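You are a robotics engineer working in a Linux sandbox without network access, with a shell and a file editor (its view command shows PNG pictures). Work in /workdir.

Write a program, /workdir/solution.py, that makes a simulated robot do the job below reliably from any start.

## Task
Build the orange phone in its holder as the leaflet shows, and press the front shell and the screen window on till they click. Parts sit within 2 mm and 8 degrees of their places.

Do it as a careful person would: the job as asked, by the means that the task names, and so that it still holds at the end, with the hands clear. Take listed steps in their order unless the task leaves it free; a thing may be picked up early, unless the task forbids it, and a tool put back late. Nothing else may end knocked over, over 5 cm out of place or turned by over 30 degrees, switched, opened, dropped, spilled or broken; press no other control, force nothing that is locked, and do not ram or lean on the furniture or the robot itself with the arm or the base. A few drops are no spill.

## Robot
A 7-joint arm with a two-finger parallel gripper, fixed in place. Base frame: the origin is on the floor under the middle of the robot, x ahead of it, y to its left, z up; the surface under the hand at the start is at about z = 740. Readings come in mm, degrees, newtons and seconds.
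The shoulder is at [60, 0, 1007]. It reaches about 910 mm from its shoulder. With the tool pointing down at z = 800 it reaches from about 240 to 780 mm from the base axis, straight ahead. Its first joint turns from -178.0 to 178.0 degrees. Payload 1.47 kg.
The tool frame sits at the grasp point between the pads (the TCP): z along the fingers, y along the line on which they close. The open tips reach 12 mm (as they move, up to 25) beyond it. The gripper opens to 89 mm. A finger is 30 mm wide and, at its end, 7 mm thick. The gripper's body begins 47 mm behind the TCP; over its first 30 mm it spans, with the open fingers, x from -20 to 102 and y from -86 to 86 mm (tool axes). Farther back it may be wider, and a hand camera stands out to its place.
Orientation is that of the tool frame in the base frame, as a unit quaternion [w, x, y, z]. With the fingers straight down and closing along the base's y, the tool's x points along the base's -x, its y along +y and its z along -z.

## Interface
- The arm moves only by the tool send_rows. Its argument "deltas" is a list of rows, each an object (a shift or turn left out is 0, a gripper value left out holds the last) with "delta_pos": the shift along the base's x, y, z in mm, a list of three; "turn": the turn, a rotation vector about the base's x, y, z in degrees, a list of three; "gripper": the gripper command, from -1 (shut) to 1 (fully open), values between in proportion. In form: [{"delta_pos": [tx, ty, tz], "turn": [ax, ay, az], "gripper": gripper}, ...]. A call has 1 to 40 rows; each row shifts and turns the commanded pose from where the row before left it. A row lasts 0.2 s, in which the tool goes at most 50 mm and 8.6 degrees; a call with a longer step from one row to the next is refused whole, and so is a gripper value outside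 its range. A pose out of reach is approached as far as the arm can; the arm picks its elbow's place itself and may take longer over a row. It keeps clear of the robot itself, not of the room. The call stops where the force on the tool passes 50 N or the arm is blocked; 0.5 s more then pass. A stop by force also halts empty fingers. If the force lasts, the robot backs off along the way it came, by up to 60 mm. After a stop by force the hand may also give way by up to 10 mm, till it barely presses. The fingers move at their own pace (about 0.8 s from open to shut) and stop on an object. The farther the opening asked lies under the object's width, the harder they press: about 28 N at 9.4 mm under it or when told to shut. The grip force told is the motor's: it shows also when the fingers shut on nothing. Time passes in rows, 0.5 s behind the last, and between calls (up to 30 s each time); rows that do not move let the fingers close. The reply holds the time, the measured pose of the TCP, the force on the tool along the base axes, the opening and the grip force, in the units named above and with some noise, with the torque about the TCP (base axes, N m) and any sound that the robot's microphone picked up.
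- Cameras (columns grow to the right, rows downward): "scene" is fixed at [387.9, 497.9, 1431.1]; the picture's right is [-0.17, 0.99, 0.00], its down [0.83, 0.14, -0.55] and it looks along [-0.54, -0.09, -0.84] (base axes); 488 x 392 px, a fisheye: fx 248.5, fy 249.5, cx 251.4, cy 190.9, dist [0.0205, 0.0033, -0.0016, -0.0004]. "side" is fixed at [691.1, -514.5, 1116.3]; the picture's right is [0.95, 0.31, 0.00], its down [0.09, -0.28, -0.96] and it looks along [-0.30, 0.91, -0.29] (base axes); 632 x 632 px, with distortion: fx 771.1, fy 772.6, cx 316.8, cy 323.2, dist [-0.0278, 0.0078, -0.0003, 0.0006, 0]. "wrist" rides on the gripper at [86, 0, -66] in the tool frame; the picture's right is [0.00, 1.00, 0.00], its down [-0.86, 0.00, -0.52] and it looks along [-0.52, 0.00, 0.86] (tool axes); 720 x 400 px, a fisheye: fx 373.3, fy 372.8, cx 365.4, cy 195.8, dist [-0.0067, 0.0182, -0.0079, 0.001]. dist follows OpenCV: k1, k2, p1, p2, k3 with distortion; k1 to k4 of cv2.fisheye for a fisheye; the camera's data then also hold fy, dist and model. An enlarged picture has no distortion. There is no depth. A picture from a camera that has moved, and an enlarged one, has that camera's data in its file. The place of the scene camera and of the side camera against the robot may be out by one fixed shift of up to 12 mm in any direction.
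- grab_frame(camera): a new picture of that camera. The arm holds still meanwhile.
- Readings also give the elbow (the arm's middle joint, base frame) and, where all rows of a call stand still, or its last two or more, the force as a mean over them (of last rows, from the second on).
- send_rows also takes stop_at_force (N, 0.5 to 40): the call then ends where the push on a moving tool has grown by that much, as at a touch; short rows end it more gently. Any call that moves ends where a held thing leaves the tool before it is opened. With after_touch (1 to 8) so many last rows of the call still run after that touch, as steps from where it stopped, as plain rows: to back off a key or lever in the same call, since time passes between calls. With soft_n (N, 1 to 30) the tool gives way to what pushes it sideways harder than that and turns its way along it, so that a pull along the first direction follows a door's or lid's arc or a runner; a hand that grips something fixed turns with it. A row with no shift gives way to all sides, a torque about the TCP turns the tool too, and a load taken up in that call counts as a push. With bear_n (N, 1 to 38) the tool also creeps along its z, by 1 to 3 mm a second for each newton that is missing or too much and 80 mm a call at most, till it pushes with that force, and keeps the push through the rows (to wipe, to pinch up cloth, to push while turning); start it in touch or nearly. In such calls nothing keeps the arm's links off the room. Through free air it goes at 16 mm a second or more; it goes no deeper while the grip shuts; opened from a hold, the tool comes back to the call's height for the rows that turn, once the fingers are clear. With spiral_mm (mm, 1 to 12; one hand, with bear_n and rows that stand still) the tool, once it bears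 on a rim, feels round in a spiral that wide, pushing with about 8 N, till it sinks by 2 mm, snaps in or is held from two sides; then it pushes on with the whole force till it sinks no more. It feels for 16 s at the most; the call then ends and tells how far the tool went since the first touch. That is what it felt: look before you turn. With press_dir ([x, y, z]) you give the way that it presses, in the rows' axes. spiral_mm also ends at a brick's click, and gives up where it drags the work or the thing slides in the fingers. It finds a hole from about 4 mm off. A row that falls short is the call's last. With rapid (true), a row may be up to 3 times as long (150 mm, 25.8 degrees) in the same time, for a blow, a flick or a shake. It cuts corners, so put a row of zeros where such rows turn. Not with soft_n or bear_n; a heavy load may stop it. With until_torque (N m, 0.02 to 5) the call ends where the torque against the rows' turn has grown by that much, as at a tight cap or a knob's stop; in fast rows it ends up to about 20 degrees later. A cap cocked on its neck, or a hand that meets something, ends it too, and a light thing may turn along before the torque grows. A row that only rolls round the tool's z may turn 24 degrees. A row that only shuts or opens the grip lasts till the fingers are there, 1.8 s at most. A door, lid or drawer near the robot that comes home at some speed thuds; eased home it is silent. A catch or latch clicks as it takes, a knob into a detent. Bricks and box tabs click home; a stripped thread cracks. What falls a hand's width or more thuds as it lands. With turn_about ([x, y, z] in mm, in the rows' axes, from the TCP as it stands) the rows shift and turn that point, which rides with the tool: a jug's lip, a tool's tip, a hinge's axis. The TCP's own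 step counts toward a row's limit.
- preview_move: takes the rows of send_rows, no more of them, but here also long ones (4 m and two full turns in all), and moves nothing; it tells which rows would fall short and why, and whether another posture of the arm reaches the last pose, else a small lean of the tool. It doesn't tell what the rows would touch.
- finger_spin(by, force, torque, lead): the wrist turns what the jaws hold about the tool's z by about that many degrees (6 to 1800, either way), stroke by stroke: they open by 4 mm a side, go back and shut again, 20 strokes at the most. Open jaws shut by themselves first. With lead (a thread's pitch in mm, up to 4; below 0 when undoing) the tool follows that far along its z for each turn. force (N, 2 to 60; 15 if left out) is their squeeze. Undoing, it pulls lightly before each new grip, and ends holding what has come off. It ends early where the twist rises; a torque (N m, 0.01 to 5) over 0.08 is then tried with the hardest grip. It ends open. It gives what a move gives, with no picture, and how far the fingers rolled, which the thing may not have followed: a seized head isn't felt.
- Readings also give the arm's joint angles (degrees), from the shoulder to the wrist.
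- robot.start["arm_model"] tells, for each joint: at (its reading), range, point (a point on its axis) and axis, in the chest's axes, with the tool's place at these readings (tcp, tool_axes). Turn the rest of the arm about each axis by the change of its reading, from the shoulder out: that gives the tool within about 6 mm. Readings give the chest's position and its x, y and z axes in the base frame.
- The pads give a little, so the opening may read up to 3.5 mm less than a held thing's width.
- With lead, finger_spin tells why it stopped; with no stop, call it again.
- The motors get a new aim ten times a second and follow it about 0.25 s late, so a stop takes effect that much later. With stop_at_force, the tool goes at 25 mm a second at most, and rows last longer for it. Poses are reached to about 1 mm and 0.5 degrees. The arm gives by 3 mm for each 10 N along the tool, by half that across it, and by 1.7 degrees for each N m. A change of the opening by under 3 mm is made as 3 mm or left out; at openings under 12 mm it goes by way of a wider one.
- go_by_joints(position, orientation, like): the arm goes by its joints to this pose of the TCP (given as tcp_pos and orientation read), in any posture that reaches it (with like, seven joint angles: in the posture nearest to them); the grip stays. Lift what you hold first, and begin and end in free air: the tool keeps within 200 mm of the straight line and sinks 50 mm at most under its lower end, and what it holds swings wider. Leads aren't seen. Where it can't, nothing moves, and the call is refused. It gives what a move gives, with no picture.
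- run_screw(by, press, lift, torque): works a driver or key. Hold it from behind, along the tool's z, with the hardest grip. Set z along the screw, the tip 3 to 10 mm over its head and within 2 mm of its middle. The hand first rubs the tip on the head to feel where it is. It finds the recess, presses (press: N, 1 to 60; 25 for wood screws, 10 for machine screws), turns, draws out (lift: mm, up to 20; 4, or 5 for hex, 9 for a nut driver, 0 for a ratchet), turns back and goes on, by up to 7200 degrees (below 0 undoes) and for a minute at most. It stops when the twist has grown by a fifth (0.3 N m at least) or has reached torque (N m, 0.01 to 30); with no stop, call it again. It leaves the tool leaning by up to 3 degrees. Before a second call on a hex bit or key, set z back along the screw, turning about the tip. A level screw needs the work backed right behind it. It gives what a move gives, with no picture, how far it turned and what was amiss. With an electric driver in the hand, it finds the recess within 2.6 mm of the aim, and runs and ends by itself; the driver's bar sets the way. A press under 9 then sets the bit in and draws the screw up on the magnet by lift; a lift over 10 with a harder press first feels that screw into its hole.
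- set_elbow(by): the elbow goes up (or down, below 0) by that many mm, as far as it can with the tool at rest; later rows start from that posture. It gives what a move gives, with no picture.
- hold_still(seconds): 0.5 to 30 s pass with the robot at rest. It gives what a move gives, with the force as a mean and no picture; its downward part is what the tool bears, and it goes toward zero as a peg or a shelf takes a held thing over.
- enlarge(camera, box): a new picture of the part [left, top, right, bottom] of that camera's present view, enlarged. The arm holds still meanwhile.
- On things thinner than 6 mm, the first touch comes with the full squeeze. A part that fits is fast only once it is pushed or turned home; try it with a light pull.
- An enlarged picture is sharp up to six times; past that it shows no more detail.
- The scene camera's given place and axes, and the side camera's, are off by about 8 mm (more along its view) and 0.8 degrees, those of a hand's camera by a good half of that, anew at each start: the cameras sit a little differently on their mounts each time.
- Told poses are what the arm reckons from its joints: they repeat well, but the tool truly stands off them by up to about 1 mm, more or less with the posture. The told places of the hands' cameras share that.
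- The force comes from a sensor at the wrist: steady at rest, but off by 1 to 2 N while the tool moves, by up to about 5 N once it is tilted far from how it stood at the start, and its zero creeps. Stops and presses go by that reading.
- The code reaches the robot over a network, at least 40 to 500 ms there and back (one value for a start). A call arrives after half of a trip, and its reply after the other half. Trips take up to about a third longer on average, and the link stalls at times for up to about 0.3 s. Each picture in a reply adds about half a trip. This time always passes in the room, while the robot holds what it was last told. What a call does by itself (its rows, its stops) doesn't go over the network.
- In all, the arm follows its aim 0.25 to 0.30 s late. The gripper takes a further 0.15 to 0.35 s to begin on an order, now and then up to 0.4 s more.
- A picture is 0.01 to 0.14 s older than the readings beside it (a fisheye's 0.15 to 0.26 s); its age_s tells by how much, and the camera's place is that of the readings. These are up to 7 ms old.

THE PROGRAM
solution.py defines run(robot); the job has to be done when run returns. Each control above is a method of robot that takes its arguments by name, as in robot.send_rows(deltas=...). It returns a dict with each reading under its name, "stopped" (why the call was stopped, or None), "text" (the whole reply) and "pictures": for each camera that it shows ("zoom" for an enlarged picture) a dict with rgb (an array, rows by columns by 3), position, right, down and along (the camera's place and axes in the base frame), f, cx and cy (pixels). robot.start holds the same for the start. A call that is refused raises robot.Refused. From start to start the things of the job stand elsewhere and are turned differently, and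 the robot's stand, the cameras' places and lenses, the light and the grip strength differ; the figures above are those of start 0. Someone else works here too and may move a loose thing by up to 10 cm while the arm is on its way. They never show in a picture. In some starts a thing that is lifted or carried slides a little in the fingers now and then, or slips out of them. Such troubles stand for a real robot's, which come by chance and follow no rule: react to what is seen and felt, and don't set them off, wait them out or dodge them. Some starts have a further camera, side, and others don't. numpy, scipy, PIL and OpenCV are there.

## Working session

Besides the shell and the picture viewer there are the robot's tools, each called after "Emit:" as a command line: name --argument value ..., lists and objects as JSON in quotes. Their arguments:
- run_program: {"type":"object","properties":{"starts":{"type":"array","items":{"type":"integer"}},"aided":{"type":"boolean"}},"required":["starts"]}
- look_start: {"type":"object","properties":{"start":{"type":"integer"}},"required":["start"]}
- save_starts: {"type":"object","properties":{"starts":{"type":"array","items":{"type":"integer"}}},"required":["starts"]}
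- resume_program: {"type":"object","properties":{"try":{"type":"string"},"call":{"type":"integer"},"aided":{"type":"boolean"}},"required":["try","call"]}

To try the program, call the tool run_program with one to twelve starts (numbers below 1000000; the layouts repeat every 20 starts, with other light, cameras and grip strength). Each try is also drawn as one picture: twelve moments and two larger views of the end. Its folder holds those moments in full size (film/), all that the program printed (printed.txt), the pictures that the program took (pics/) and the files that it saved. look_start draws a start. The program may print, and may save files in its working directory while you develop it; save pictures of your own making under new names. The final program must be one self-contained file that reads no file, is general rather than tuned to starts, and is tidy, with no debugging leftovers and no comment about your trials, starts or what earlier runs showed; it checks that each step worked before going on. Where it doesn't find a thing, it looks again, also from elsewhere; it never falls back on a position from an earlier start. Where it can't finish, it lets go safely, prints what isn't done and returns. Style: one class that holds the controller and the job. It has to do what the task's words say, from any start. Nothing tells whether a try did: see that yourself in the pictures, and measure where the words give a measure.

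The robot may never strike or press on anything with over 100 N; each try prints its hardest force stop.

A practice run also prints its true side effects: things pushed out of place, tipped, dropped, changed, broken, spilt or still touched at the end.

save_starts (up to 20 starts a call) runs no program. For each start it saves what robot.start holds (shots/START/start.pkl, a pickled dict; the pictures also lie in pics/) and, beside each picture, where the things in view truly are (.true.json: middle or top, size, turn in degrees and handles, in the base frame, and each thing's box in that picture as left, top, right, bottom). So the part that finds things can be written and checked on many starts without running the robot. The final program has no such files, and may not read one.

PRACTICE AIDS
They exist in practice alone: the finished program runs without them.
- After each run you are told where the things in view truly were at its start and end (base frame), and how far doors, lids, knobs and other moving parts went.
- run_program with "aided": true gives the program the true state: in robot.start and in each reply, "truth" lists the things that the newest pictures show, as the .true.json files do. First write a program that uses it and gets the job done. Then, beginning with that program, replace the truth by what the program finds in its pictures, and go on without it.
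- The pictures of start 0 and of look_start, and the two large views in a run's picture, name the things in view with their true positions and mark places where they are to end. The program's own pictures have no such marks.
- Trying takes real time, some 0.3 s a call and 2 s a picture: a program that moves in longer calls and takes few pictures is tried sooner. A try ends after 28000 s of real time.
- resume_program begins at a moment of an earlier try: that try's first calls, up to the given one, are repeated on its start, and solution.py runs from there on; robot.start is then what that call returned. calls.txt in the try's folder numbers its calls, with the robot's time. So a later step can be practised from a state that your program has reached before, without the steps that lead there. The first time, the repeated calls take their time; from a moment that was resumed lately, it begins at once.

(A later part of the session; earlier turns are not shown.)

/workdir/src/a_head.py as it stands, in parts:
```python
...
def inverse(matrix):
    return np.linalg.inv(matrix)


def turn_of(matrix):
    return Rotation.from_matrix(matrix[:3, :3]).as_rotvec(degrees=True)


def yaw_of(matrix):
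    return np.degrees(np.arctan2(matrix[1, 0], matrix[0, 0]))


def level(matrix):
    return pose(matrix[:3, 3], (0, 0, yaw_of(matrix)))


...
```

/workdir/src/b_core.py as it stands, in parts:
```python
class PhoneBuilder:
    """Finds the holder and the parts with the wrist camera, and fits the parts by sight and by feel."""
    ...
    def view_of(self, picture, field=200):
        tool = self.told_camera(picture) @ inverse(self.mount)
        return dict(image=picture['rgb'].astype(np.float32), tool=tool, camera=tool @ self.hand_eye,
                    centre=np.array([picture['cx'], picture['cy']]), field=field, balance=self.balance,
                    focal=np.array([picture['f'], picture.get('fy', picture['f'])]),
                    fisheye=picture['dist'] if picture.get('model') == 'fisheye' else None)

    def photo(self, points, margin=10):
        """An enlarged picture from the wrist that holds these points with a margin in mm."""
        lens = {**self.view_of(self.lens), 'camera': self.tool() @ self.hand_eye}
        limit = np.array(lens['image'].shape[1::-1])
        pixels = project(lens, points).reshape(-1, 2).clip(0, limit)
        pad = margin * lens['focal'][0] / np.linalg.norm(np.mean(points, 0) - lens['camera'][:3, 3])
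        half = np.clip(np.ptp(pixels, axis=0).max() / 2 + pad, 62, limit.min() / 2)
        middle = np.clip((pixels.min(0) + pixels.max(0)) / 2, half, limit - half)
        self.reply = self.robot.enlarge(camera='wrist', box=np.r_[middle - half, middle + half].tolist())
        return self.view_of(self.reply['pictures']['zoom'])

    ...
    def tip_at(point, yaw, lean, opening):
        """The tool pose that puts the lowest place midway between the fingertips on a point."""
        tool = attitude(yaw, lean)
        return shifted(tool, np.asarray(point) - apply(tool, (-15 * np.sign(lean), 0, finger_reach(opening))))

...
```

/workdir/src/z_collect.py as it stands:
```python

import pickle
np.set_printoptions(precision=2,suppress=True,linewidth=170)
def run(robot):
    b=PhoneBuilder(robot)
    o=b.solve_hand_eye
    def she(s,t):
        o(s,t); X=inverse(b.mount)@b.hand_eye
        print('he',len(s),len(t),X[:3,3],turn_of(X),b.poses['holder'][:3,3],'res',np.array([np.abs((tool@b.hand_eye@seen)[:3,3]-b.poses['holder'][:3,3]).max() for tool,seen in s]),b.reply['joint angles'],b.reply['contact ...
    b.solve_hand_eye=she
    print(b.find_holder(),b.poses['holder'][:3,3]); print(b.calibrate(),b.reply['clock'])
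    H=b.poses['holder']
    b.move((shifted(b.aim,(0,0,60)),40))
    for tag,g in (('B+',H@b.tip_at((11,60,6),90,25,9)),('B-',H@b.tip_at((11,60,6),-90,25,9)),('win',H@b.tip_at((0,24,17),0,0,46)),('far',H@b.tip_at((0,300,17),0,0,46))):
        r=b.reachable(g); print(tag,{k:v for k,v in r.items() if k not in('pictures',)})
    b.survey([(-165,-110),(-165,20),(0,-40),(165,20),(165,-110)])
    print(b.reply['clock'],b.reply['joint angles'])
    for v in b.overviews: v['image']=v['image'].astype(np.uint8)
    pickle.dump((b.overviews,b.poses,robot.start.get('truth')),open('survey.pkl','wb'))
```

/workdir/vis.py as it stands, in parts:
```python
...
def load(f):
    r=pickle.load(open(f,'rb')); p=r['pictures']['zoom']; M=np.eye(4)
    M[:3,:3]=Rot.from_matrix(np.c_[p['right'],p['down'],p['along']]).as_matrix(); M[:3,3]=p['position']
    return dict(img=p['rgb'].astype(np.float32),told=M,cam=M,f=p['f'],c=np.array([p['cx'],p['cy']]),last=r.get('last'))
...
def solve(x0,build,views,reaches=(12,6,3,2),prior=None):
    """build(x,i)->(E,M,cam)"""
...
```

Emit:
run_program --starts '[3,4]'

```text
start 3: the program crashed; ended at 20 s after 7 calls; force stops 0; side effects: none; picture: runs/010_start3/film.png
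truly, at the start (base frame, mm): rear housing middle [519.0, 483.0, 752.0], turned -45.0 degrees; phone cell middle [769.0, 294.0, 756.0], turned -47.0 degrees; ringer middle [813.0, 253.0, 756.0], turned -47.0 degrees; vibrator motor middle [676.0, 200.0, 756.0], turned -47.0 degrees; rear camera middle [717.0, 157.0, 756.0], turned -47.0 degrees; torch diode middle [640.0, 166.0, 756.0], turned -47.0 degrees; torch diode middle [681.0, 122.0, 756.0], turned -47.0 degrees; earphone connector middle [756.0, 110.0, 756.0], turned -47.0 degrees; aerial strip middle [733.0, 221.0, 756.0], turned -47.0 degrees; charging connector middle [721.0, 77.0, 756.0], turned -47.0 degrees; mouthpiece capsule middle [604.0, 131.0, 756.0], turned -47.0 degrees; main board middle [833.0, 180.0, 754.0], turned -47.0 degrees; phone screen middle [430.0, 393.0, 755.0], turned -45.0 degrees; earpiece middle [645.0, 88.0, 755.0], turned -47.0 degrees; call key strip middle [444.0, 276.0, 757.0], turned -45.0 degrees; number pad middle [376.0, 338.0, 757.0], turned -45.0 degrees
truly, at the end (base frame, mm): rear housing middle [519.0, 483.0, 752.0], turned -45.0 degrees; phone cell middle [769.0, 294.0, 756.0], turned -47.0 degrees; ringer middle [813.0, 253.0, 756.0], turned -47.0 degrees; vibrator motor middle [676.0, 200.0, 756.0], turned -47.0 degrees; rear camera middle [717.0, 157.0, 756.0], turned -47.0 degrees; torch diode middle [640.0, 166.0, 756.0], turned -47.0 degrees; torch diode middle [681.0, 122.0, 756.0], turned -47.0 degrees; earphone connector middle [756.0, 110.0, 756.0], turned -47.0 degrees; aerial strip middle [733.0, 221.0, 756.0], turned -47.0 degrees; charging connector middle [721.0, 77.0, 756.0], turned -47.0 degrees; mouthpiece capsule middle [604.0, 131.0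, 756.0], turned -47.0 degrees; main board middle [833.0, 180.0, 754.0], turned -47.0 degrees; phone screen middle [430.0, 393.0, 755.0], turned -45.0 degrees; earpiece middle [645.0, 88.0, 755.0], turned -47.0 degrees; call key strip middle [444.0, 276.0, 757.0], turned -45.0 degrees; number pad middle [376.0, 338.0, 757.0], turned -45.0 degrees
True [641.13 303.08 750.  ]
Traceback (most recent call last):
  File "solution.py", line 523, in run
    print(b.find_holder(),b.poses['holder'][:3,3]); print(b.calibrate(),b.reply['clock'])
                                                          ~~~~~~~~~~~^^
  File "solution.py", line 473, in calibrate
    sight(16 if not sights else 9)
    ~~~~~^^^^^^^^^^^^^^^^^^^^^^^^^
  File "solution.py", line 464, in sight
    where, found = fit(view, 'holder', self.poses['holder'], (10, 10, 10, 2, 2, 2), self.fingers(view), span, (-1, 0, 1))
                                                                                    ~~~~~~~~~~~~^^^^^^
  File "solution.py", line 429, in fingers
    return [(view['tool'], finger_blocks(self.reply['opening']))]
                                         ~~~~~~~~~~^^^^^^^^^^^
KeyError: 'opening'

start 4: the program crashed; ended at 12 s after 4 calls; force stops 0; side effects: none; picture: runs/010_start4/film.png
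truly, at the start (base frame, mm): rear housing middle [514.0, 128.0, 752.0], turned -92.0 degrees; phone cell middle [538.0, -200.0, 756.0], turned -85.0 degrees; ringer middle [548.0, -259.0, 756.0], turned -85.0 degrees; vibrator motor middle [407.0, -216.0, 756.0], turned -85.0 degrees; rear camera middle [413.0, -275.0, 756.0], turned -85.0 degrees; torch diode middle [357.0, -220.0, 756.0], turned -85.0 degrees; torch diode middle [363.0, -280.0, 756.0], turned -85.0 degrees; earphone connector middle [414.0, -335.0, 756.0], turned -85.0 degrees; aerial strip middle [465.0, -235.0, 756.0], turned -85.0 degrees; charging connector middle [366.0, -340.0, 756.0], turned -85.0 degrees; mouthpiece capsule middle [308.0, -224.0, 756.0], turned -85.0 degrees; main board middle [518.0, -328.0, 754.0], turned -85.0 degrees; phone screen middle [388.0, 132.0, 755.0], turned -92.0 degrees; earpiece middle [313.0, -284.0, 755.0], turned -85.0 degrees; call key strip middle [311.0, 43.0, 757.0], turned -92.0 degrees; number pad middle [311.0, 135.0, 757.0], turned -92.0 degrees
truly, at the end (base frame, mm): rear housing middle [514.0, 128.0, 752.0], turned -92.0 degrees; phone cell middle [538.0, -200.0, 756.0], turned -85.0 degrees; ringer middle [548.0, -259.0, 756.0], turned -85.0 degrees; vibrator motor middle [407.0, -216.0, 756.0], turned -85.0 degrees; rear camera middle [413.0, -275.0, 756.0], turned -85.0 degrees; torch diode middle [357.0, -220.0, 756.0], turned -85.0 degrees; torch diode middle [363.0, -280.0, 756.0], turned -85.0 degrees; earphone connector middle [414.0, -335.0, 756.0], turned -85.0 degrees; aerial strip middle [465.0, -235.0, 756.0], turned -85.0 degrees; charging connector middle [366.0, -340.0, 756.0], turned -85.0 degrees; mouthpiece capsule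 middle [308.0, -224.0, 756.0], turned -85.0 degrees; main board middle [518.0, -328.0, 754.0], turned -85.0 degrees; phone screen middle [388.0, 132.0, 755.0], turned -92.0 degrees; earpiece middle [313.0, -284.0, 755.0], turned -85.0 degrees; call key strip middle [311.0, 43.0, 757.0], turned -92.0 degrees; number pad middle [311.0, 135.0, 757.0], turned -92.0 degrees
True [464.9  -89.15 750.  ]
Traceback (most recent call last):
  File "solution.py", line 523, in run
    print(b.find_holder(),b.poses['holder'][:3,3]); print(b.calibrate(),b.reply['clock'])
                                                          ~~~~~~~~~~~^^
  File "solution.py", line 473, in calibrate
    sight(16 if not sights else 9)
    ~~~~~^^^^^^^^^^^^^^^^^^^^^^^^^
  File "solution.py", line 464, in sight
    where, found = fit(view, 'holder', self.poses['holder'], (10, 10, 10, 2, 2, 2), self.fingers(view), span, (-1, 0, 1))
                                                                                    ~~~~~~~~~~~~^^^^^^
  File "solution.py", line 429, in fingers
    return [(view['tool'], finger_blocks(self.reply['opening']))]
                                         ~~~~~~~~~~^^^^^^^^^^^
KeyError: 'opening'
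```

```bash
cd /workdir/src && python - <<'E'
s=open('b_core.py').read()
s=s.replace("""        self.reply = self.robot.enlarge(camera='wrist', box=np.r_[middle - half, middle + half].tolist())
        return self.view_of(self.reply['pictures']['zoom'])""","""        reply = self.robot.enlarge(camera='wrist', box=np.r_[middle - half, middle + half].tolist())
        return self.view_of(reply['pictures']['zoom'])""")
open('b_core.py','w').write(s)
E
cat a_head.py b_core.py z_collect.py > ../solution.py
```

```text
(no output)
```

Emit:
run_program --starts '[3,4]'

```text
start 3: the program ran to its end; ended at 71 s after 49 calls; force stops 0; side effects: none; picture: runs/011_start3/film.png
truly, at the start (base frame, mm): rear housing middle [519.0, 483.0, 752.0], turned -45.0 degrees; phone cell middle [769.0, 294.0, 756.0], turned -47.0 degrees; ringer middle [813.0, 253.0, 756.0], turned -47.0 degrees; vibrator motor middle [676.0, 200.0, 756.0], turned -47.0 degrees; rear camera middle [717.0, 157.0, 756.0], turned -47.0 degrees; torch diode middle [640.0, 166.0, 756.0], turned -47.0 degrees; torch diode middle [681.0, 122.0, 756.0], turned -47.0 degrees; earphone connector middle [756.0, 110.0, 756.0], turned -47.0 degrees; aerial strip middle [733.0, 221.0, 756.0], turned -47.0 degrees; charging connector middle [721.0, 77.0, 756.0], turned -47.0 degrees; mouthpiece capsule middle [604.0, 131.0, 756.0], turned -47.0 degrees; main board middle [833.0, 180.0, 754.0], turned -47.0 degrees; phone screen middle [430.0, 393.0, 755.0], turned -45.0 degrees; earpiece middle [645.0, 88.0, 755.0], turned -47.0 degrees; call key strip middle [444.0, 276.0, 757.0], turned -45.0 degrees; number pad middle [376.0, 338.0, 757.0], turned -45.0 degrees
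truly, at the end (base frame, mm): rear housing middle [519.0, 483.0, 752.0], turned -45.0 degrees; phone cell middle [769.0, 294.0, 756.0], turned -47.0 degrees; ringer middle [813.0, 253.0, 756.0], turned -47.0 degrees; vibrator motor middle [676.0, 200.0, 756.0], turned -47.0 degrees; rear camera middle [717.0, 157.0, 756.0], turned -47.0 degrees; torch diode middle [640.0, 166.0, 756.0], turned -47.0 degrees; torch diode middle [681.0, 122.0, 756.0], turned -47.0 degrees; earphone connector middle [756.0, 110.0, 756.0], turned -47.0 degrees; aerial strip middle [733.0, 221.0, 756.0], turned -47.0 degrees; charging connector middle [721.0, 77.0, 756.0], turned -47.0 degrees; mouthpiece capsule middle [604.0, 131.0, 756.0], turned -47.0 degrees; main board middle [833.0, 180.0, 754.0], turned -47.0 degrees; phone screen middle [430.0, 393.0, 755.0], turned -45.0 degrees; earpiece middle [645.0, 88.0, 755.0], turned -47.0 degrees; call key strip middle [444.0, 276.0, 757.0], turned -45.0 degrees; number pad middle [376.0, 338.0, 757.0], turned -45.0 degrees
True [640.92 303.06 750.  ]
he 1 0 [0. 0. 0.] [-0.25 -0.24 -0.03] [637.97 301.6  753.08] res [0.] [18.9, 26.2, 7.7, 112.9, 15.8, 18.1, -34.5] [-0.1, -0.7, -0.6]
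he 2 0 [2.26 0.43 0.04] [-0.17 -0.27 -0.16] [639.41 299.95 752.89] res [0.18 0.18] [1.5, 48.7, 24.4, 72.2, 7.2, 65.3, -100.0] [-0.3, -0.8, -0.7]
he 3 0 [2.39 0.5  2.73] [-0.07 -0.32  0.11] [639.41 299.87 750.14] res [0.23 0.13 0.1 ] [-30.5, 49.0, 69.1, 123.0, 61.8, -24.2, -102.7] [-0.1, -1.4, -1.5]
he 4 0 [2.17 0.33 2.51] [-0.07 -0.26  0.3 ] [639.4  300.06 750.38] res [0.18 0.18 0.16 0.11] [85.6, 56.5, -64.8, 97.3, 39.6, 44.1, 38.2] [0.3, -0.1, -0.4]
he 5 0 [2.16 0.16 2.75] [-0.13 -0.26  0.28] [639.4  300.06 750.11] res [0.22 0.14 0.19 0.14 0.16] [55.4, 47.5, -40.9, 79.4, 35.5, 60.8, -36.5] [-0.1, -0.3, -0.2]
he 6 0 [2.29 0.1  2.67] [-0.14 -0.3   0.35] [639.4  300.08 750.21] res [0.2  0.16 0.19 0.1  0.19 0.14] [55.8, 51.3, -39.5, 85.6, 36.7, 56.6, -38.9] [-0.1, -0.2, 0.7]
he 6 1 [2.29 0.17 2.47] [-0.13 -0.3   0.34] [639.4  300.07 750.41] res [0.2  0.16 0.2  0.11 0.19 0.14] [55.8, 51.3, -39.5, 85.6, 36.7, 56.6, -38.9] [-0.1, -0.2, 0.7]
he 7 1 [2.23 0.1  2.48] [-0.15 -0.28  0.36] [639.41 300.07 750.4 ] res [0.2  0.15 0.19 0.13 0.19 0.14 0.1 ] [50.6, 38.1, -25.1, 107.7, 61.6, 22.6, -66.1] [-0.2, -1.1, -0.1]
he 7 2 [2.24 0.07 2.46] [-0.16 -0.28  0.36] [639.42 300.08 750.41] res [0.21 0.17 0.2  0.11 0.19 0.15 0.11] [50.6, 38.1, -25.1, 107.7, 61.6, 22.6, -66.1] [-0.2, -1.1, -0.1]
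True 59.8
B+ {'stopped': None, 'text': 'would fall short: row 1 (row 1: the arm is stretched; short by 12.0 mm and 9.0 degrees; no clear posture reaches the last pose from here; it does with the tool turned by [19.0, -19.0, -13.0] degrees about the base axes)', 'would fall short': 'row 1 (row 1: the arm is stretched; short by 12.0 mm and 9.0 degrees; no clear posture reaches the last pose from here; it does with the tool turned by [19.0, -19.0, -13.0] degrees about the base axes)'}
B- {'stopped': None, 'text': 'every row is in reach', 'every row is in reach': ''}
win {'stopped': None, 'text': 'every row is in reach', 'every row is in reach': ''}
far {'stopped': None, 'text': 'would fall short: row 1 (row 1: the arm is stretched; short by 176.0 mm and 13.0 degrees; no clear posture reaches the last pose from here)', 'would fall short': 'row 1 (row 1: the arm is stretched; short by 176.0 mm and 13.0 degrees; no clear posture reaches the last pose from here)'}
70.7 [36.9, 15.2, -36.6, 113.3, 48.8, 40.2, -76.5]

start 4: the program ran to its end; ended at 50 s after 33 calls; force stops 0; side effects: none; picture: runs/011_start4/film.png
truly, at the start (base frame, mm): rear housing middle [514.0, 128.0, 752.0], turned -92.0 degrees; phone cell middle [538.0, -200.0, 756.0], turned -85.0 degrees; ringer middle [548.0, -259.0, 756.0], turned -85.0 degrees; vibrator motor middle [407.0, -216.0, 756.0], turned -85.0 degrees; rear camera middle [413.0, -275.0, 756.0], turned -85.0 degrees; torch diode middle [357.0, -220.0, 756.0], turned -85.0 degrees; torch diode middle [363.0, -280.0, 756.0], turned -85.0 degrees; earphone connector middle [414.0, -335.0, 756.0], turned -85.0 degrees; aerial strip middle [465.0, -235.0, 756.0], turned -85.0 degrees; charging connector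 middle [366.0, -340.0, 756.0], turned -85.0 degrees; mouthpiece capsule middle [308.0, -224.0, 756.0], turned -85.0 degrees; main board middle [518.0, -328.0, 754.0], turned -85.0 degrees; phone screen middle [388.0, 132.0, 755.0], turned -92.0 degrees; earpiece middle [313.0, -284.0, 755.0], turned -85.0 degrees; call key strip middle [311.0, 43.0, 757.0], turned -92.0 degrees; number pad middle [311.0, 135.0, 757.0], turned -92.0 degrees
truly, at the end (base frame, mm): rear housing middle [514.0, 128.0, 752.0], turned -92.0 degrees; phone cell middle [538.0, -200.0, 756.0], turned -85.0 degrees; ringer middle [548.0, -259.0, 756.0], turned -85.0 degrees; vibrator motor middle [407.0, -216.0, 756.0], turned -85.0 degrees; rear camera middle [413.0, -275.0, 756.0], turned -85.0 degrees; torch diode middle [357.0, -220.0, 756.0], turned -85.0 degrees; torch diode middle [363.0, -280.0, 756.0], turned -85.0 degrees; earphone connector middle [414.0, -335.0, 756.0], turned -85.0 degrees; aerial strip middle [465.0, -235.0, 756.0], turned -85.0 degrees; charging connector middle [366.0, -340.0, 756.0], turned -85.0 degrees; mouthpiece capsule middle [308.0, -224.0, 756.0], turned -85.0 degrees; main board middle [518.0, -328.0, 754.0], turned -85.0 degrees; phone screen middle [388.0, 132.0, 755.0], turned -92.0 degrees; earpiece middle [313.0, -284.0, 755.0], turned -85.0 degrees; call key strip middle [311.0, 43.0, 757.0], turned -92.0 degrees; number pad middle [311.0, 135.0, 757.0], turned -92.0 degrees
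True [464.9  -89.15 750.  ]
he 1 0 [ 0.  0. -0.] [-0.05 -0.11 -0.01] [462.99 -91.61 747.66] res [0.] [1.0, -13.0, -12.4, 163.9, 25.6, 4.7, -37.0] [0.5, -0.4, 0.2]
he 2 0 [-1.82 -0.73 -0.09] [ 0.04 -0.08  0.01] [464.   -89.92 747.42] res [0.21 0.21] [19.7, 5.3, -47.5, 136.5, 38.6, 50.5, -125.7] [0.2, 0.0, -0.4]
he 3 0 [-1.79 -0.05 -3.21] [ 0.12 -0.08 -0.07] [463.95 -89.93 750.67] res [0.1  0.32 0.21] [14.2, -14.4, -32.5, 161.0, 150.2, 13.5, -168.8] [0.4, -0.5, 0.1]
he 4 0 [-1.86 -0.   -3.18] [ 0.13 -0.05  0.03] [463.93 -89.96 750.63] res [0.12 0.3  0.22 0.04] [-128.7, -27.4, 128.4, 118.4, 175.5, -36.7, -102.3] [-0.2, -0.8, -0.3]
he 5 0 [-1.92  0.04 -3.97] [ 0.12 -0.06  0.35] [463.8  -89.99 751.41] res [0.14 0.29 0.19 0.21 0.32] [-173.7, -16.8, 165.4, 116.1, 176.1, -37.1, -161.2] [-0.2, -0.4, -0.5]
False 38.6
B+ {'stopped': None, 'text': 'would fall short: row 1 (row 1: joint 1, 5, 7 at its end (1 is at the shoulder); short by 137.0 mm and 101.0 degrees; another posture of the arm reaches the last pose)', 'would fall short': 'row 1 (row 1: joint 1, 5, 7 at its end (1 is at the shoulder); short by 137.0 mm and 101.0 degrees; another posture of the arm reaches the last pose)'}
B- {'stopped': None, 'text': 'every row is in reach', 'every row is in reach': ''}
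win {'stopped': None, 'text': 'would fall short: row 1 (row 1: joint 1, 5 at its end (1 is at the shoulder); short by 103.0 mm and 18.0 degrees; another posture of the arm reaches the last pose)', 'would fall short': 'row 1 (row 1: joint 1, 5 at its end (1 is at the shoulder); short by 103.0 mm and 18.0 degrees; another posture of the arm reaches the last pose)'}
far {'stopped': None, 'text': 'would fall short: row 1 (row 1: joint 1, 5 at its end (1 is at the shoulder); short by 311.0 mm and 20.0 degrees; another posture of the arm reaches the last pose)', 'would fall short': 'row 1 (row 1: joint 1, 5 at its end (1 is at the shoulder); short by 311.0 mm and 20.0 degrees; another posture of the arm reaches the last pose)'}
49.4 [-126.1, 63.1, 113.3, 129.5, 120.7, -64.7, -169.8]
```

```bash
ls -l --time-style=full-iso /workdir/runs/011*/{solution.py,printed.txt,pics/000_wrist.png}
```

```text
-rw-r--r-- 1 agent agent 477703 1970-01-01 00:00:00.000000000 +0000 /workdir/runs/011_start3/pics/000_wrist.png
-rw-r--r-- 1 agent agent   2479 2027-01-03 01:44:16.262245965 +0000 /workdir/runs/011_start3/printed.txt
-rw-r--r-- 1 agent agent  27436 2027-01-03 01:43:00.810940201 +0000 /workdir/runs/011_start3/solution.py
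-rw-r--r-- 1 agent agent 374666 1970-01-01 00:00:00.000000000 +0000 /workdir/runs/011_start4/pics/000_wrist.png
-rw-r--r-- 1 agent agent   2063 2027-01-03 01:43:50.602247117 +0000 /workdir/runs/011_start4/printed.txt
-rw-r--r-- 1 agent agent  27436 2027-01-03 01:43:00.087655426 +0000 /workdir/runs/011_start4/solution.py
```

```bash
cd /workdir/src && cat > t_ik.py <<'E'
exec(open('a_head.py').read()+open('b_core.py').read())
import pickle,time,json,glob
np.set_printoptions(precision=0,suppress=True,linewidth=200)
s=pickle.load(open('../shots/5/start.pkl','rb')); m=s['arm_model']
AX=np.array(m['axis']); AX/=np.linalg.norm(AX,axis=1)[:,None]; PT=np.array(m['point'])+s['chest position']; AT=np.array(m['at']); RG=np.array(m['range'])
HOME=np.eye(4); HOME[:3,:3]=Rotation.from_matrix(np.array(m['tool_axes']).T).as_matrix(); HOME[:3,3]=np.array(m['tcp'])+s['chest position']
def fk(q):
    R=Rotation.from_rotvec(AX*(q-AT)[:,None],degrees=True).as_matrix(); M=np.eye(4); ax=[];pt=[]
    for i in range(7):
        ax.append(M[:3,:3]@AX[i]); pt.append(M[:3,:3]@PT[i]+M[:3,3]); S=np.eye(4); S[:3,:3]=R[i]; S[:3,3]=PT[i]-R[i]@PT[i]; M=M@S
    M=M@HOME; ax=np.array(ax); J=np.vstack([np.cross(ax,M[:3,3]-np.array(pt)).T/300,ax.T]); return M,J,ax,np.array(pt)
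def ik(G,sw,q=None):
    b=np.degrees(np.arctan2(G[1,3],G[0,3]-60)); sg=np.sign(sw)
    if q is None: q=np.array([b+50*sg,45,-55*sg,115,50*sg,50,(b-yaw_of(G)+180)%360-180-40*sg])
    for it in range(60):
        M,J,ax,pt=fk(q); e=np.r_[(G[:3,3]-M[:3,3])/300,np.radians(turn_of(G@inverse(M))),.3*(np.sin(np.radians(-sw))-ax[3,2])]
        J7=np.vstack([J,.3*np.r_[np.cross(ax[:3],ax[3])[:,2],0,0,0,0]])
        if np.linalg.norm(e)<1e-3: return q,np.linalg.svd(J,compute_uv=False)[-1],pt[3]
        d=np.degrees(np.linalg.solve(J7.T@J7+1e-3*np.eye(7),J7.T@e)); q=q+d/max(1,abs(d).max()/15)
    return None,0,None
H=pickle.load(open('holders.pkl','rb'))
if __name__=='__main__':
  print(fk(np.array([55.8, 51.3, -39.5, 85.6, 36.7, 56.6, -38.9]))[2][3])
  for L in (4,17,3):
    h=level(H[L]); h[2,3]=750
    for sw in (40,-40):
        print('layout',L,'sw',sw)
        for tag,p,yaw,lean in (('A25 hold',(0,-50,6),0,25),('A25 hold',(0,58,6),0,25),('A0 hold',(0,24,6),0,0),('B+',(0,60,6),90,25),('B-',(0,60,6),-90,25),('B+mic',(130,-160,6),90,25),('B-mic',(130,-160,6),-90,25),('A25 ear',(190,-160,6),0,25),('A25 ring',(180,75,6),0,25),('A25 board',(240,40,6),0,25),('A0 call',(-130,-150,6),0,0),('A0 num',(-220,-150,6),0,0),('A10 hous',(-215,55,6),0,10),('A25 hous',(-215,55,6),0,25)):
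            q,sv,el=ik(h@PhoneBuilder.tip_at(p,yaw,lean,10),sw); print('   %-10s'%tag,q,round(sv,2),el)
E
python t_ik.py
```

```text
[-0.  1. -0.]
layout 4 sw 40
   A25 hold   [ 86.  40. -89. 158. 103.  38. -90.] 0.26 [ 127.  184. 1231.]
   A25 hold   [ 65.  42. -72. 138.  97.  37. -81.] 0.3 [ 195.  168. 1212.]
   A0 hold    [ 60.  42. -73. 131.  57.  50. -51.] 0.4 [ 208.  156. 1213.]
   B+         [  36.   45.  -65.  116.   66.   76. -153.] 0.39 [ 270.   93. 1197.]
   B-         [ 63.  45. -66. 129.  27.  35.  72.] 0.42 [ 203.  177. 1199.]
   B+mic      [  27.   41.  -80.  137.   55.   76. -183.] 0.34 [ 260.   44. 1223.]
   B-mic      [ 72.  40. -82. 163.  65.  17.  20.] 0.19 [ 169.  171. 1225.]
   A25 ear    [  36.   40.  -90.  152.   90.   57. -122.] 0.31 [ 243.   69. 1231.]
   A25 ring   [ 27.  46. -63. 121.  89.  47. -93.] 0.38 [ 284.   61. 1193.]
   A25 board  [ 17.  46. -63. 119.  87.  51. -99.] 0.4 [ 292.   22. 1192.]
   A0 call    [ 129.   42. -106.  167.   62.   47.  -33.] 0.27 [ -17.  176. 1235.]
   A0 num     [138.  41. -99. 161.  62.  47. -16.] 0.29 [ -42.  162. 1235.]
   A10 hous   [ 84.  44. -68. 129.  64.  40. -27.] 0.38 [ 130.  211. 1205.]
   A25 hous   [ 93.  44. -68. 137.  90.  24. -44.] 0.23 [  97.  220. 1204.]
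layout 4 sw -40
   A25 hold   [-117.   41.   81.  157. -101.   23.   52.] 0.2 [  16. -198. 1225.]
   A25 hold   [-89.  44.  69. 138. -93.  26.  52.] 0.24 [ 111. -215. 1206.]
   A0 hold    [-83.  42.  73. 131. -57.  50.  27.] 0.4 [ 134. -202. 1213.]
   B+         [-79.  46.  63. 120. -23.  48. -94.] 0.39 [ 150. -214. 1193.]
   B-         [-64.  44.  68. 123. -75.  70. 138.] 0.4 [ 199. -173. 1206.]
   B+mic      [-131.   41.   78.  140.  -29.   56. -117.] 0.35 [ -33. -185. 1221.]
   B-mic      [-137.   40.   98.  160.  -91.   57.  123.] 0.28 [ -41. -163. 1235.]
   A25 ear    [-151.   41.   77.  155.  -62.   18.  -20.] 0.22 [ -91. -144. 1219.]
   A25 ring   [-94.  48.  59. 122. -67.  22.  10.] 0.27 [  89. -239. 1182.]
   A25 board  [-100.   49.   59.  121.  -58.   23.   -5.] 0.29 [  61. -242. 1180.]
   A0 call    [-111.   42.  106.  167.  -62.   47.   51.] 0.27 [  42. -191. 1235.]
   A0 num     [-84.  41.  99. 161. -62.  47.  70.] 0.29 [ 132. -177. 1235.]
   A10 hous   [-52.  43.  69. 128. -68.  45.  62.] 0.39 [ 231. -140. 1207.]
   A25 hous   [-58.  42.  72. 137. -96.  39.  85.] 0.32 [ 213. -152. 1212.]
layout 17 sw 40
   A25 hold   [ 93.  42. -75. 139.  96.  45. -96.] 0.35 [  99.  208. 1216.]
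   A25 hold   [ 80.  47. -62. 119.  89.  42. -83.] 0.35 [ 144.  220. 1189.]
   A0 hold    [ 76.  48. -61. 110.  52.  55. -55.] 0.39 [ 161.  216. 1186.]
   B+         [  54.   54.  -52.   88.   61.   83. -150.] 0.34 [ 246.  181. 1153.]
   B-         [ 83.  50. -57. 111.  27.  36.  63.] 0.39 [ 135.  236. 1173.]
   B+mic      [  44.   47.  -62.  110.   52.   81. -177.] 0.38 [ 259.  126. 1190.]
   B-mic      [ 82.  44. -68. 141.  62.  19.  11.] 0.25 [ 139.  208. 1205.]
   A25 ear    [  52.   43.  -69.  128.   86.   58. -116.] 0.42 [ 230.  140. 1207.]
   A25 ring   [ 46.  55. -52.  93.  80.  51. -85.] 0.36 [ 268.  158. 1149.]
   A25 board  [ 37.  56. -51.  89.  78.  54. -89.] 0.36 [ 293.  126. 1142.]
   A0 call    [132.  40. -91. 153.  61.  47. -55.] 0.32 [ -25.  175. 1232.]
   A0 num     [149.  40. -92. 154.  61.  47. -39.] 0.31 [ -74.  141. 1233.]
   A10 hous   [106.  46. -63. 118.  63.  44. -39.] 0.39 [  43.  232. 1192.]
   A25 hous   [114.  46. -64. 128.  90.  30. -60.] 0.27 [  12.  225. 1195.]
layout 17 sw -40
   A25 hold   [-61.  44.  68. 139. -83.  21.  27.] 0.21 [ 207. -168. 1204.]
   A25 hold   [-38.  49.  59. 120. -74.  24.  25.] 0.26 [ 276. -111. 1180.]
   A0 hold    [-30.  48.  61. 110. -52.  55.  12.] 0.39 [ 285.  -77. 1186.]
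   B+         [ -23.   55.   52.   92.  -20.   62. -104.] 0.33 [ 313.  -61. 1151.]
   B-         [-16.  49.  59. 106. -76.  67. 123.] 0.4 [ 302.  -24. 1179.]
   B+mic      [ -62.   47.   61.  112.  -26.   65. -122.] 0.38 [ 208. -184. 1188.]
   B-mic      [-72.  41.  77. 138. -90.  54. 113.] 0.39 [ 171. -177. 1219.]
   A25 ear    [-81.  46.  64. 132. -47.  22. -30.] 0.33 [ 143. -215. 1195.]
   A25 ring   [-36.  56.  51.  96. -45.  29. -14.] 0.34 [ 297. -120. 1141.]
   A25 board  [-40.  58.  50.  93. -39.  32. -26.] 0.34 [ 290. -138. 1136.]
   A0 call    [-66.  40.  91. 153. -61.  47.  32.] 0.32 [ 185. -150. 1232.]
   A0 num     [-52.  40.  92. 154. -61.  47.  48.] 0.31 [ 217. -114. 1233.]
   A10 hous   [-12.  46.  63. 118. -63.  44.  43.] 0.39 [ 293.   -2. 1192.]
   A25 hous   [-20.  45.  65. 128. -91.  32.  65.] 0.28 [ 287.  -32. 1197.]
layout 3 sw 40
   A25 hold   [ 76.  50. -58. 111.  86.  42. -77.] 0.35 [ 162.  223. 1175.]
   A25 hold   [ 63.  59. -48.  85.  74.  43. -60.] 0.33 [ 218.  222. 1127.]
   A0 hold    [ 54.  63. -46.  67.  44.  67. -37.] 0.25 [ 252.  203. 1109.]
   B+         None 0 None
   B-         [ 59.  67. -44.  63.  18.  57.  74.] 0.22 [ 236.  226. 1088.]
   B+mic      [  36.   56.  -50.   81.   55.   87. -160.] 0.31 [ 296.  122. 1141.]
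   B-mic      [ 71.  49. -58. 116.  37.  28.  40.] 0.38 [ 182.  212. 1176.]
   A25 ear    [ 49.  50. -57. 107.  84.  53. -97.] 0.39 [ 251.  155. 1175.]
   A25 ring   [ 30.  75. -42.  45.  64.  55. -55.] 0.15 [ 331.  116. 1046.]
   A25 board  [ 22.  77. -41.  40.  64.  58. -59.] 0.12 [ 346.   79. 1036.]
   A0 call    [101.  44. -68. 124.  55.  52. -46.] 0.4 [  65.  223. 1204.]
   A0 num     [113.  44. -68. 125.  55.  52. -35.] 0.4 [  20.  218. 1206.]
   A10 hous   [ 79.  60. -48.  79.  51.  53. -24.] 0.3 [ 150.  258. 1125.]
   A25 hous   [ 89.  56. -51.  95.  72.  34. -42.] 0.32 [ 106.  261. 1142.]
layout 3 sw -40
   A25 hold   [-29.  51.  55. 112. -69.  26.  22.] 0.28 [ 297.  -83. 1167.]
   A25 hold   [ -9.  60.  48.  86. -56.  32.  12.] 0.31 [ 334.   -5. 1123.]
   A0 hold    [  2.  63.  46.  67. -44.  67.   2.] 0.25 [ 336.   47. 1109.]
   B+         None 0 None
   B-         [ 14.  67.  44.  59. -69.  75. 107.] 0.23 [ 327.  104. 1088.]
   B+mic      [ -32.   57.   50.   84.  -22.   71. -117.] 0.3 [ 304. -106. 1140.]
   B-mic      [-36.  48.  60. 112. -82.  60. 112.] 0.41 [ 276. -102. 1185.]
   A25 ear    [-51.  52.  55. 111. -47.  26. -18.] 0.34 [ 251. -165. 1165.]
   A25 ring   [ -3.  75.  42.  47. -33.  46. -23.] 0.15 [ 355.   18. 1046.]
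   A25 board  [ -7.  76.  41.  43. -29.  49. -31.] 0.13 [ 356.   -1. 1037.]
   A0 call    [-27.  44.  68. 124. -55.  52.  29.] 0.4 [ 275.  -57. 1204.]
   A0 num     [-17.  44.  68. 125. -55.  52.  40.] 0.4 [ 281.  -18. 1206.]
   A10 hous   [ 15.  60.  48.  78. -52.  54.  27.] 0.3 [ 312.  106. 1125.]
   A25 hous   [  5.  56.  51.  95. -73.  35.  45.] 0.32 [ 317.   63. 1143.]
```

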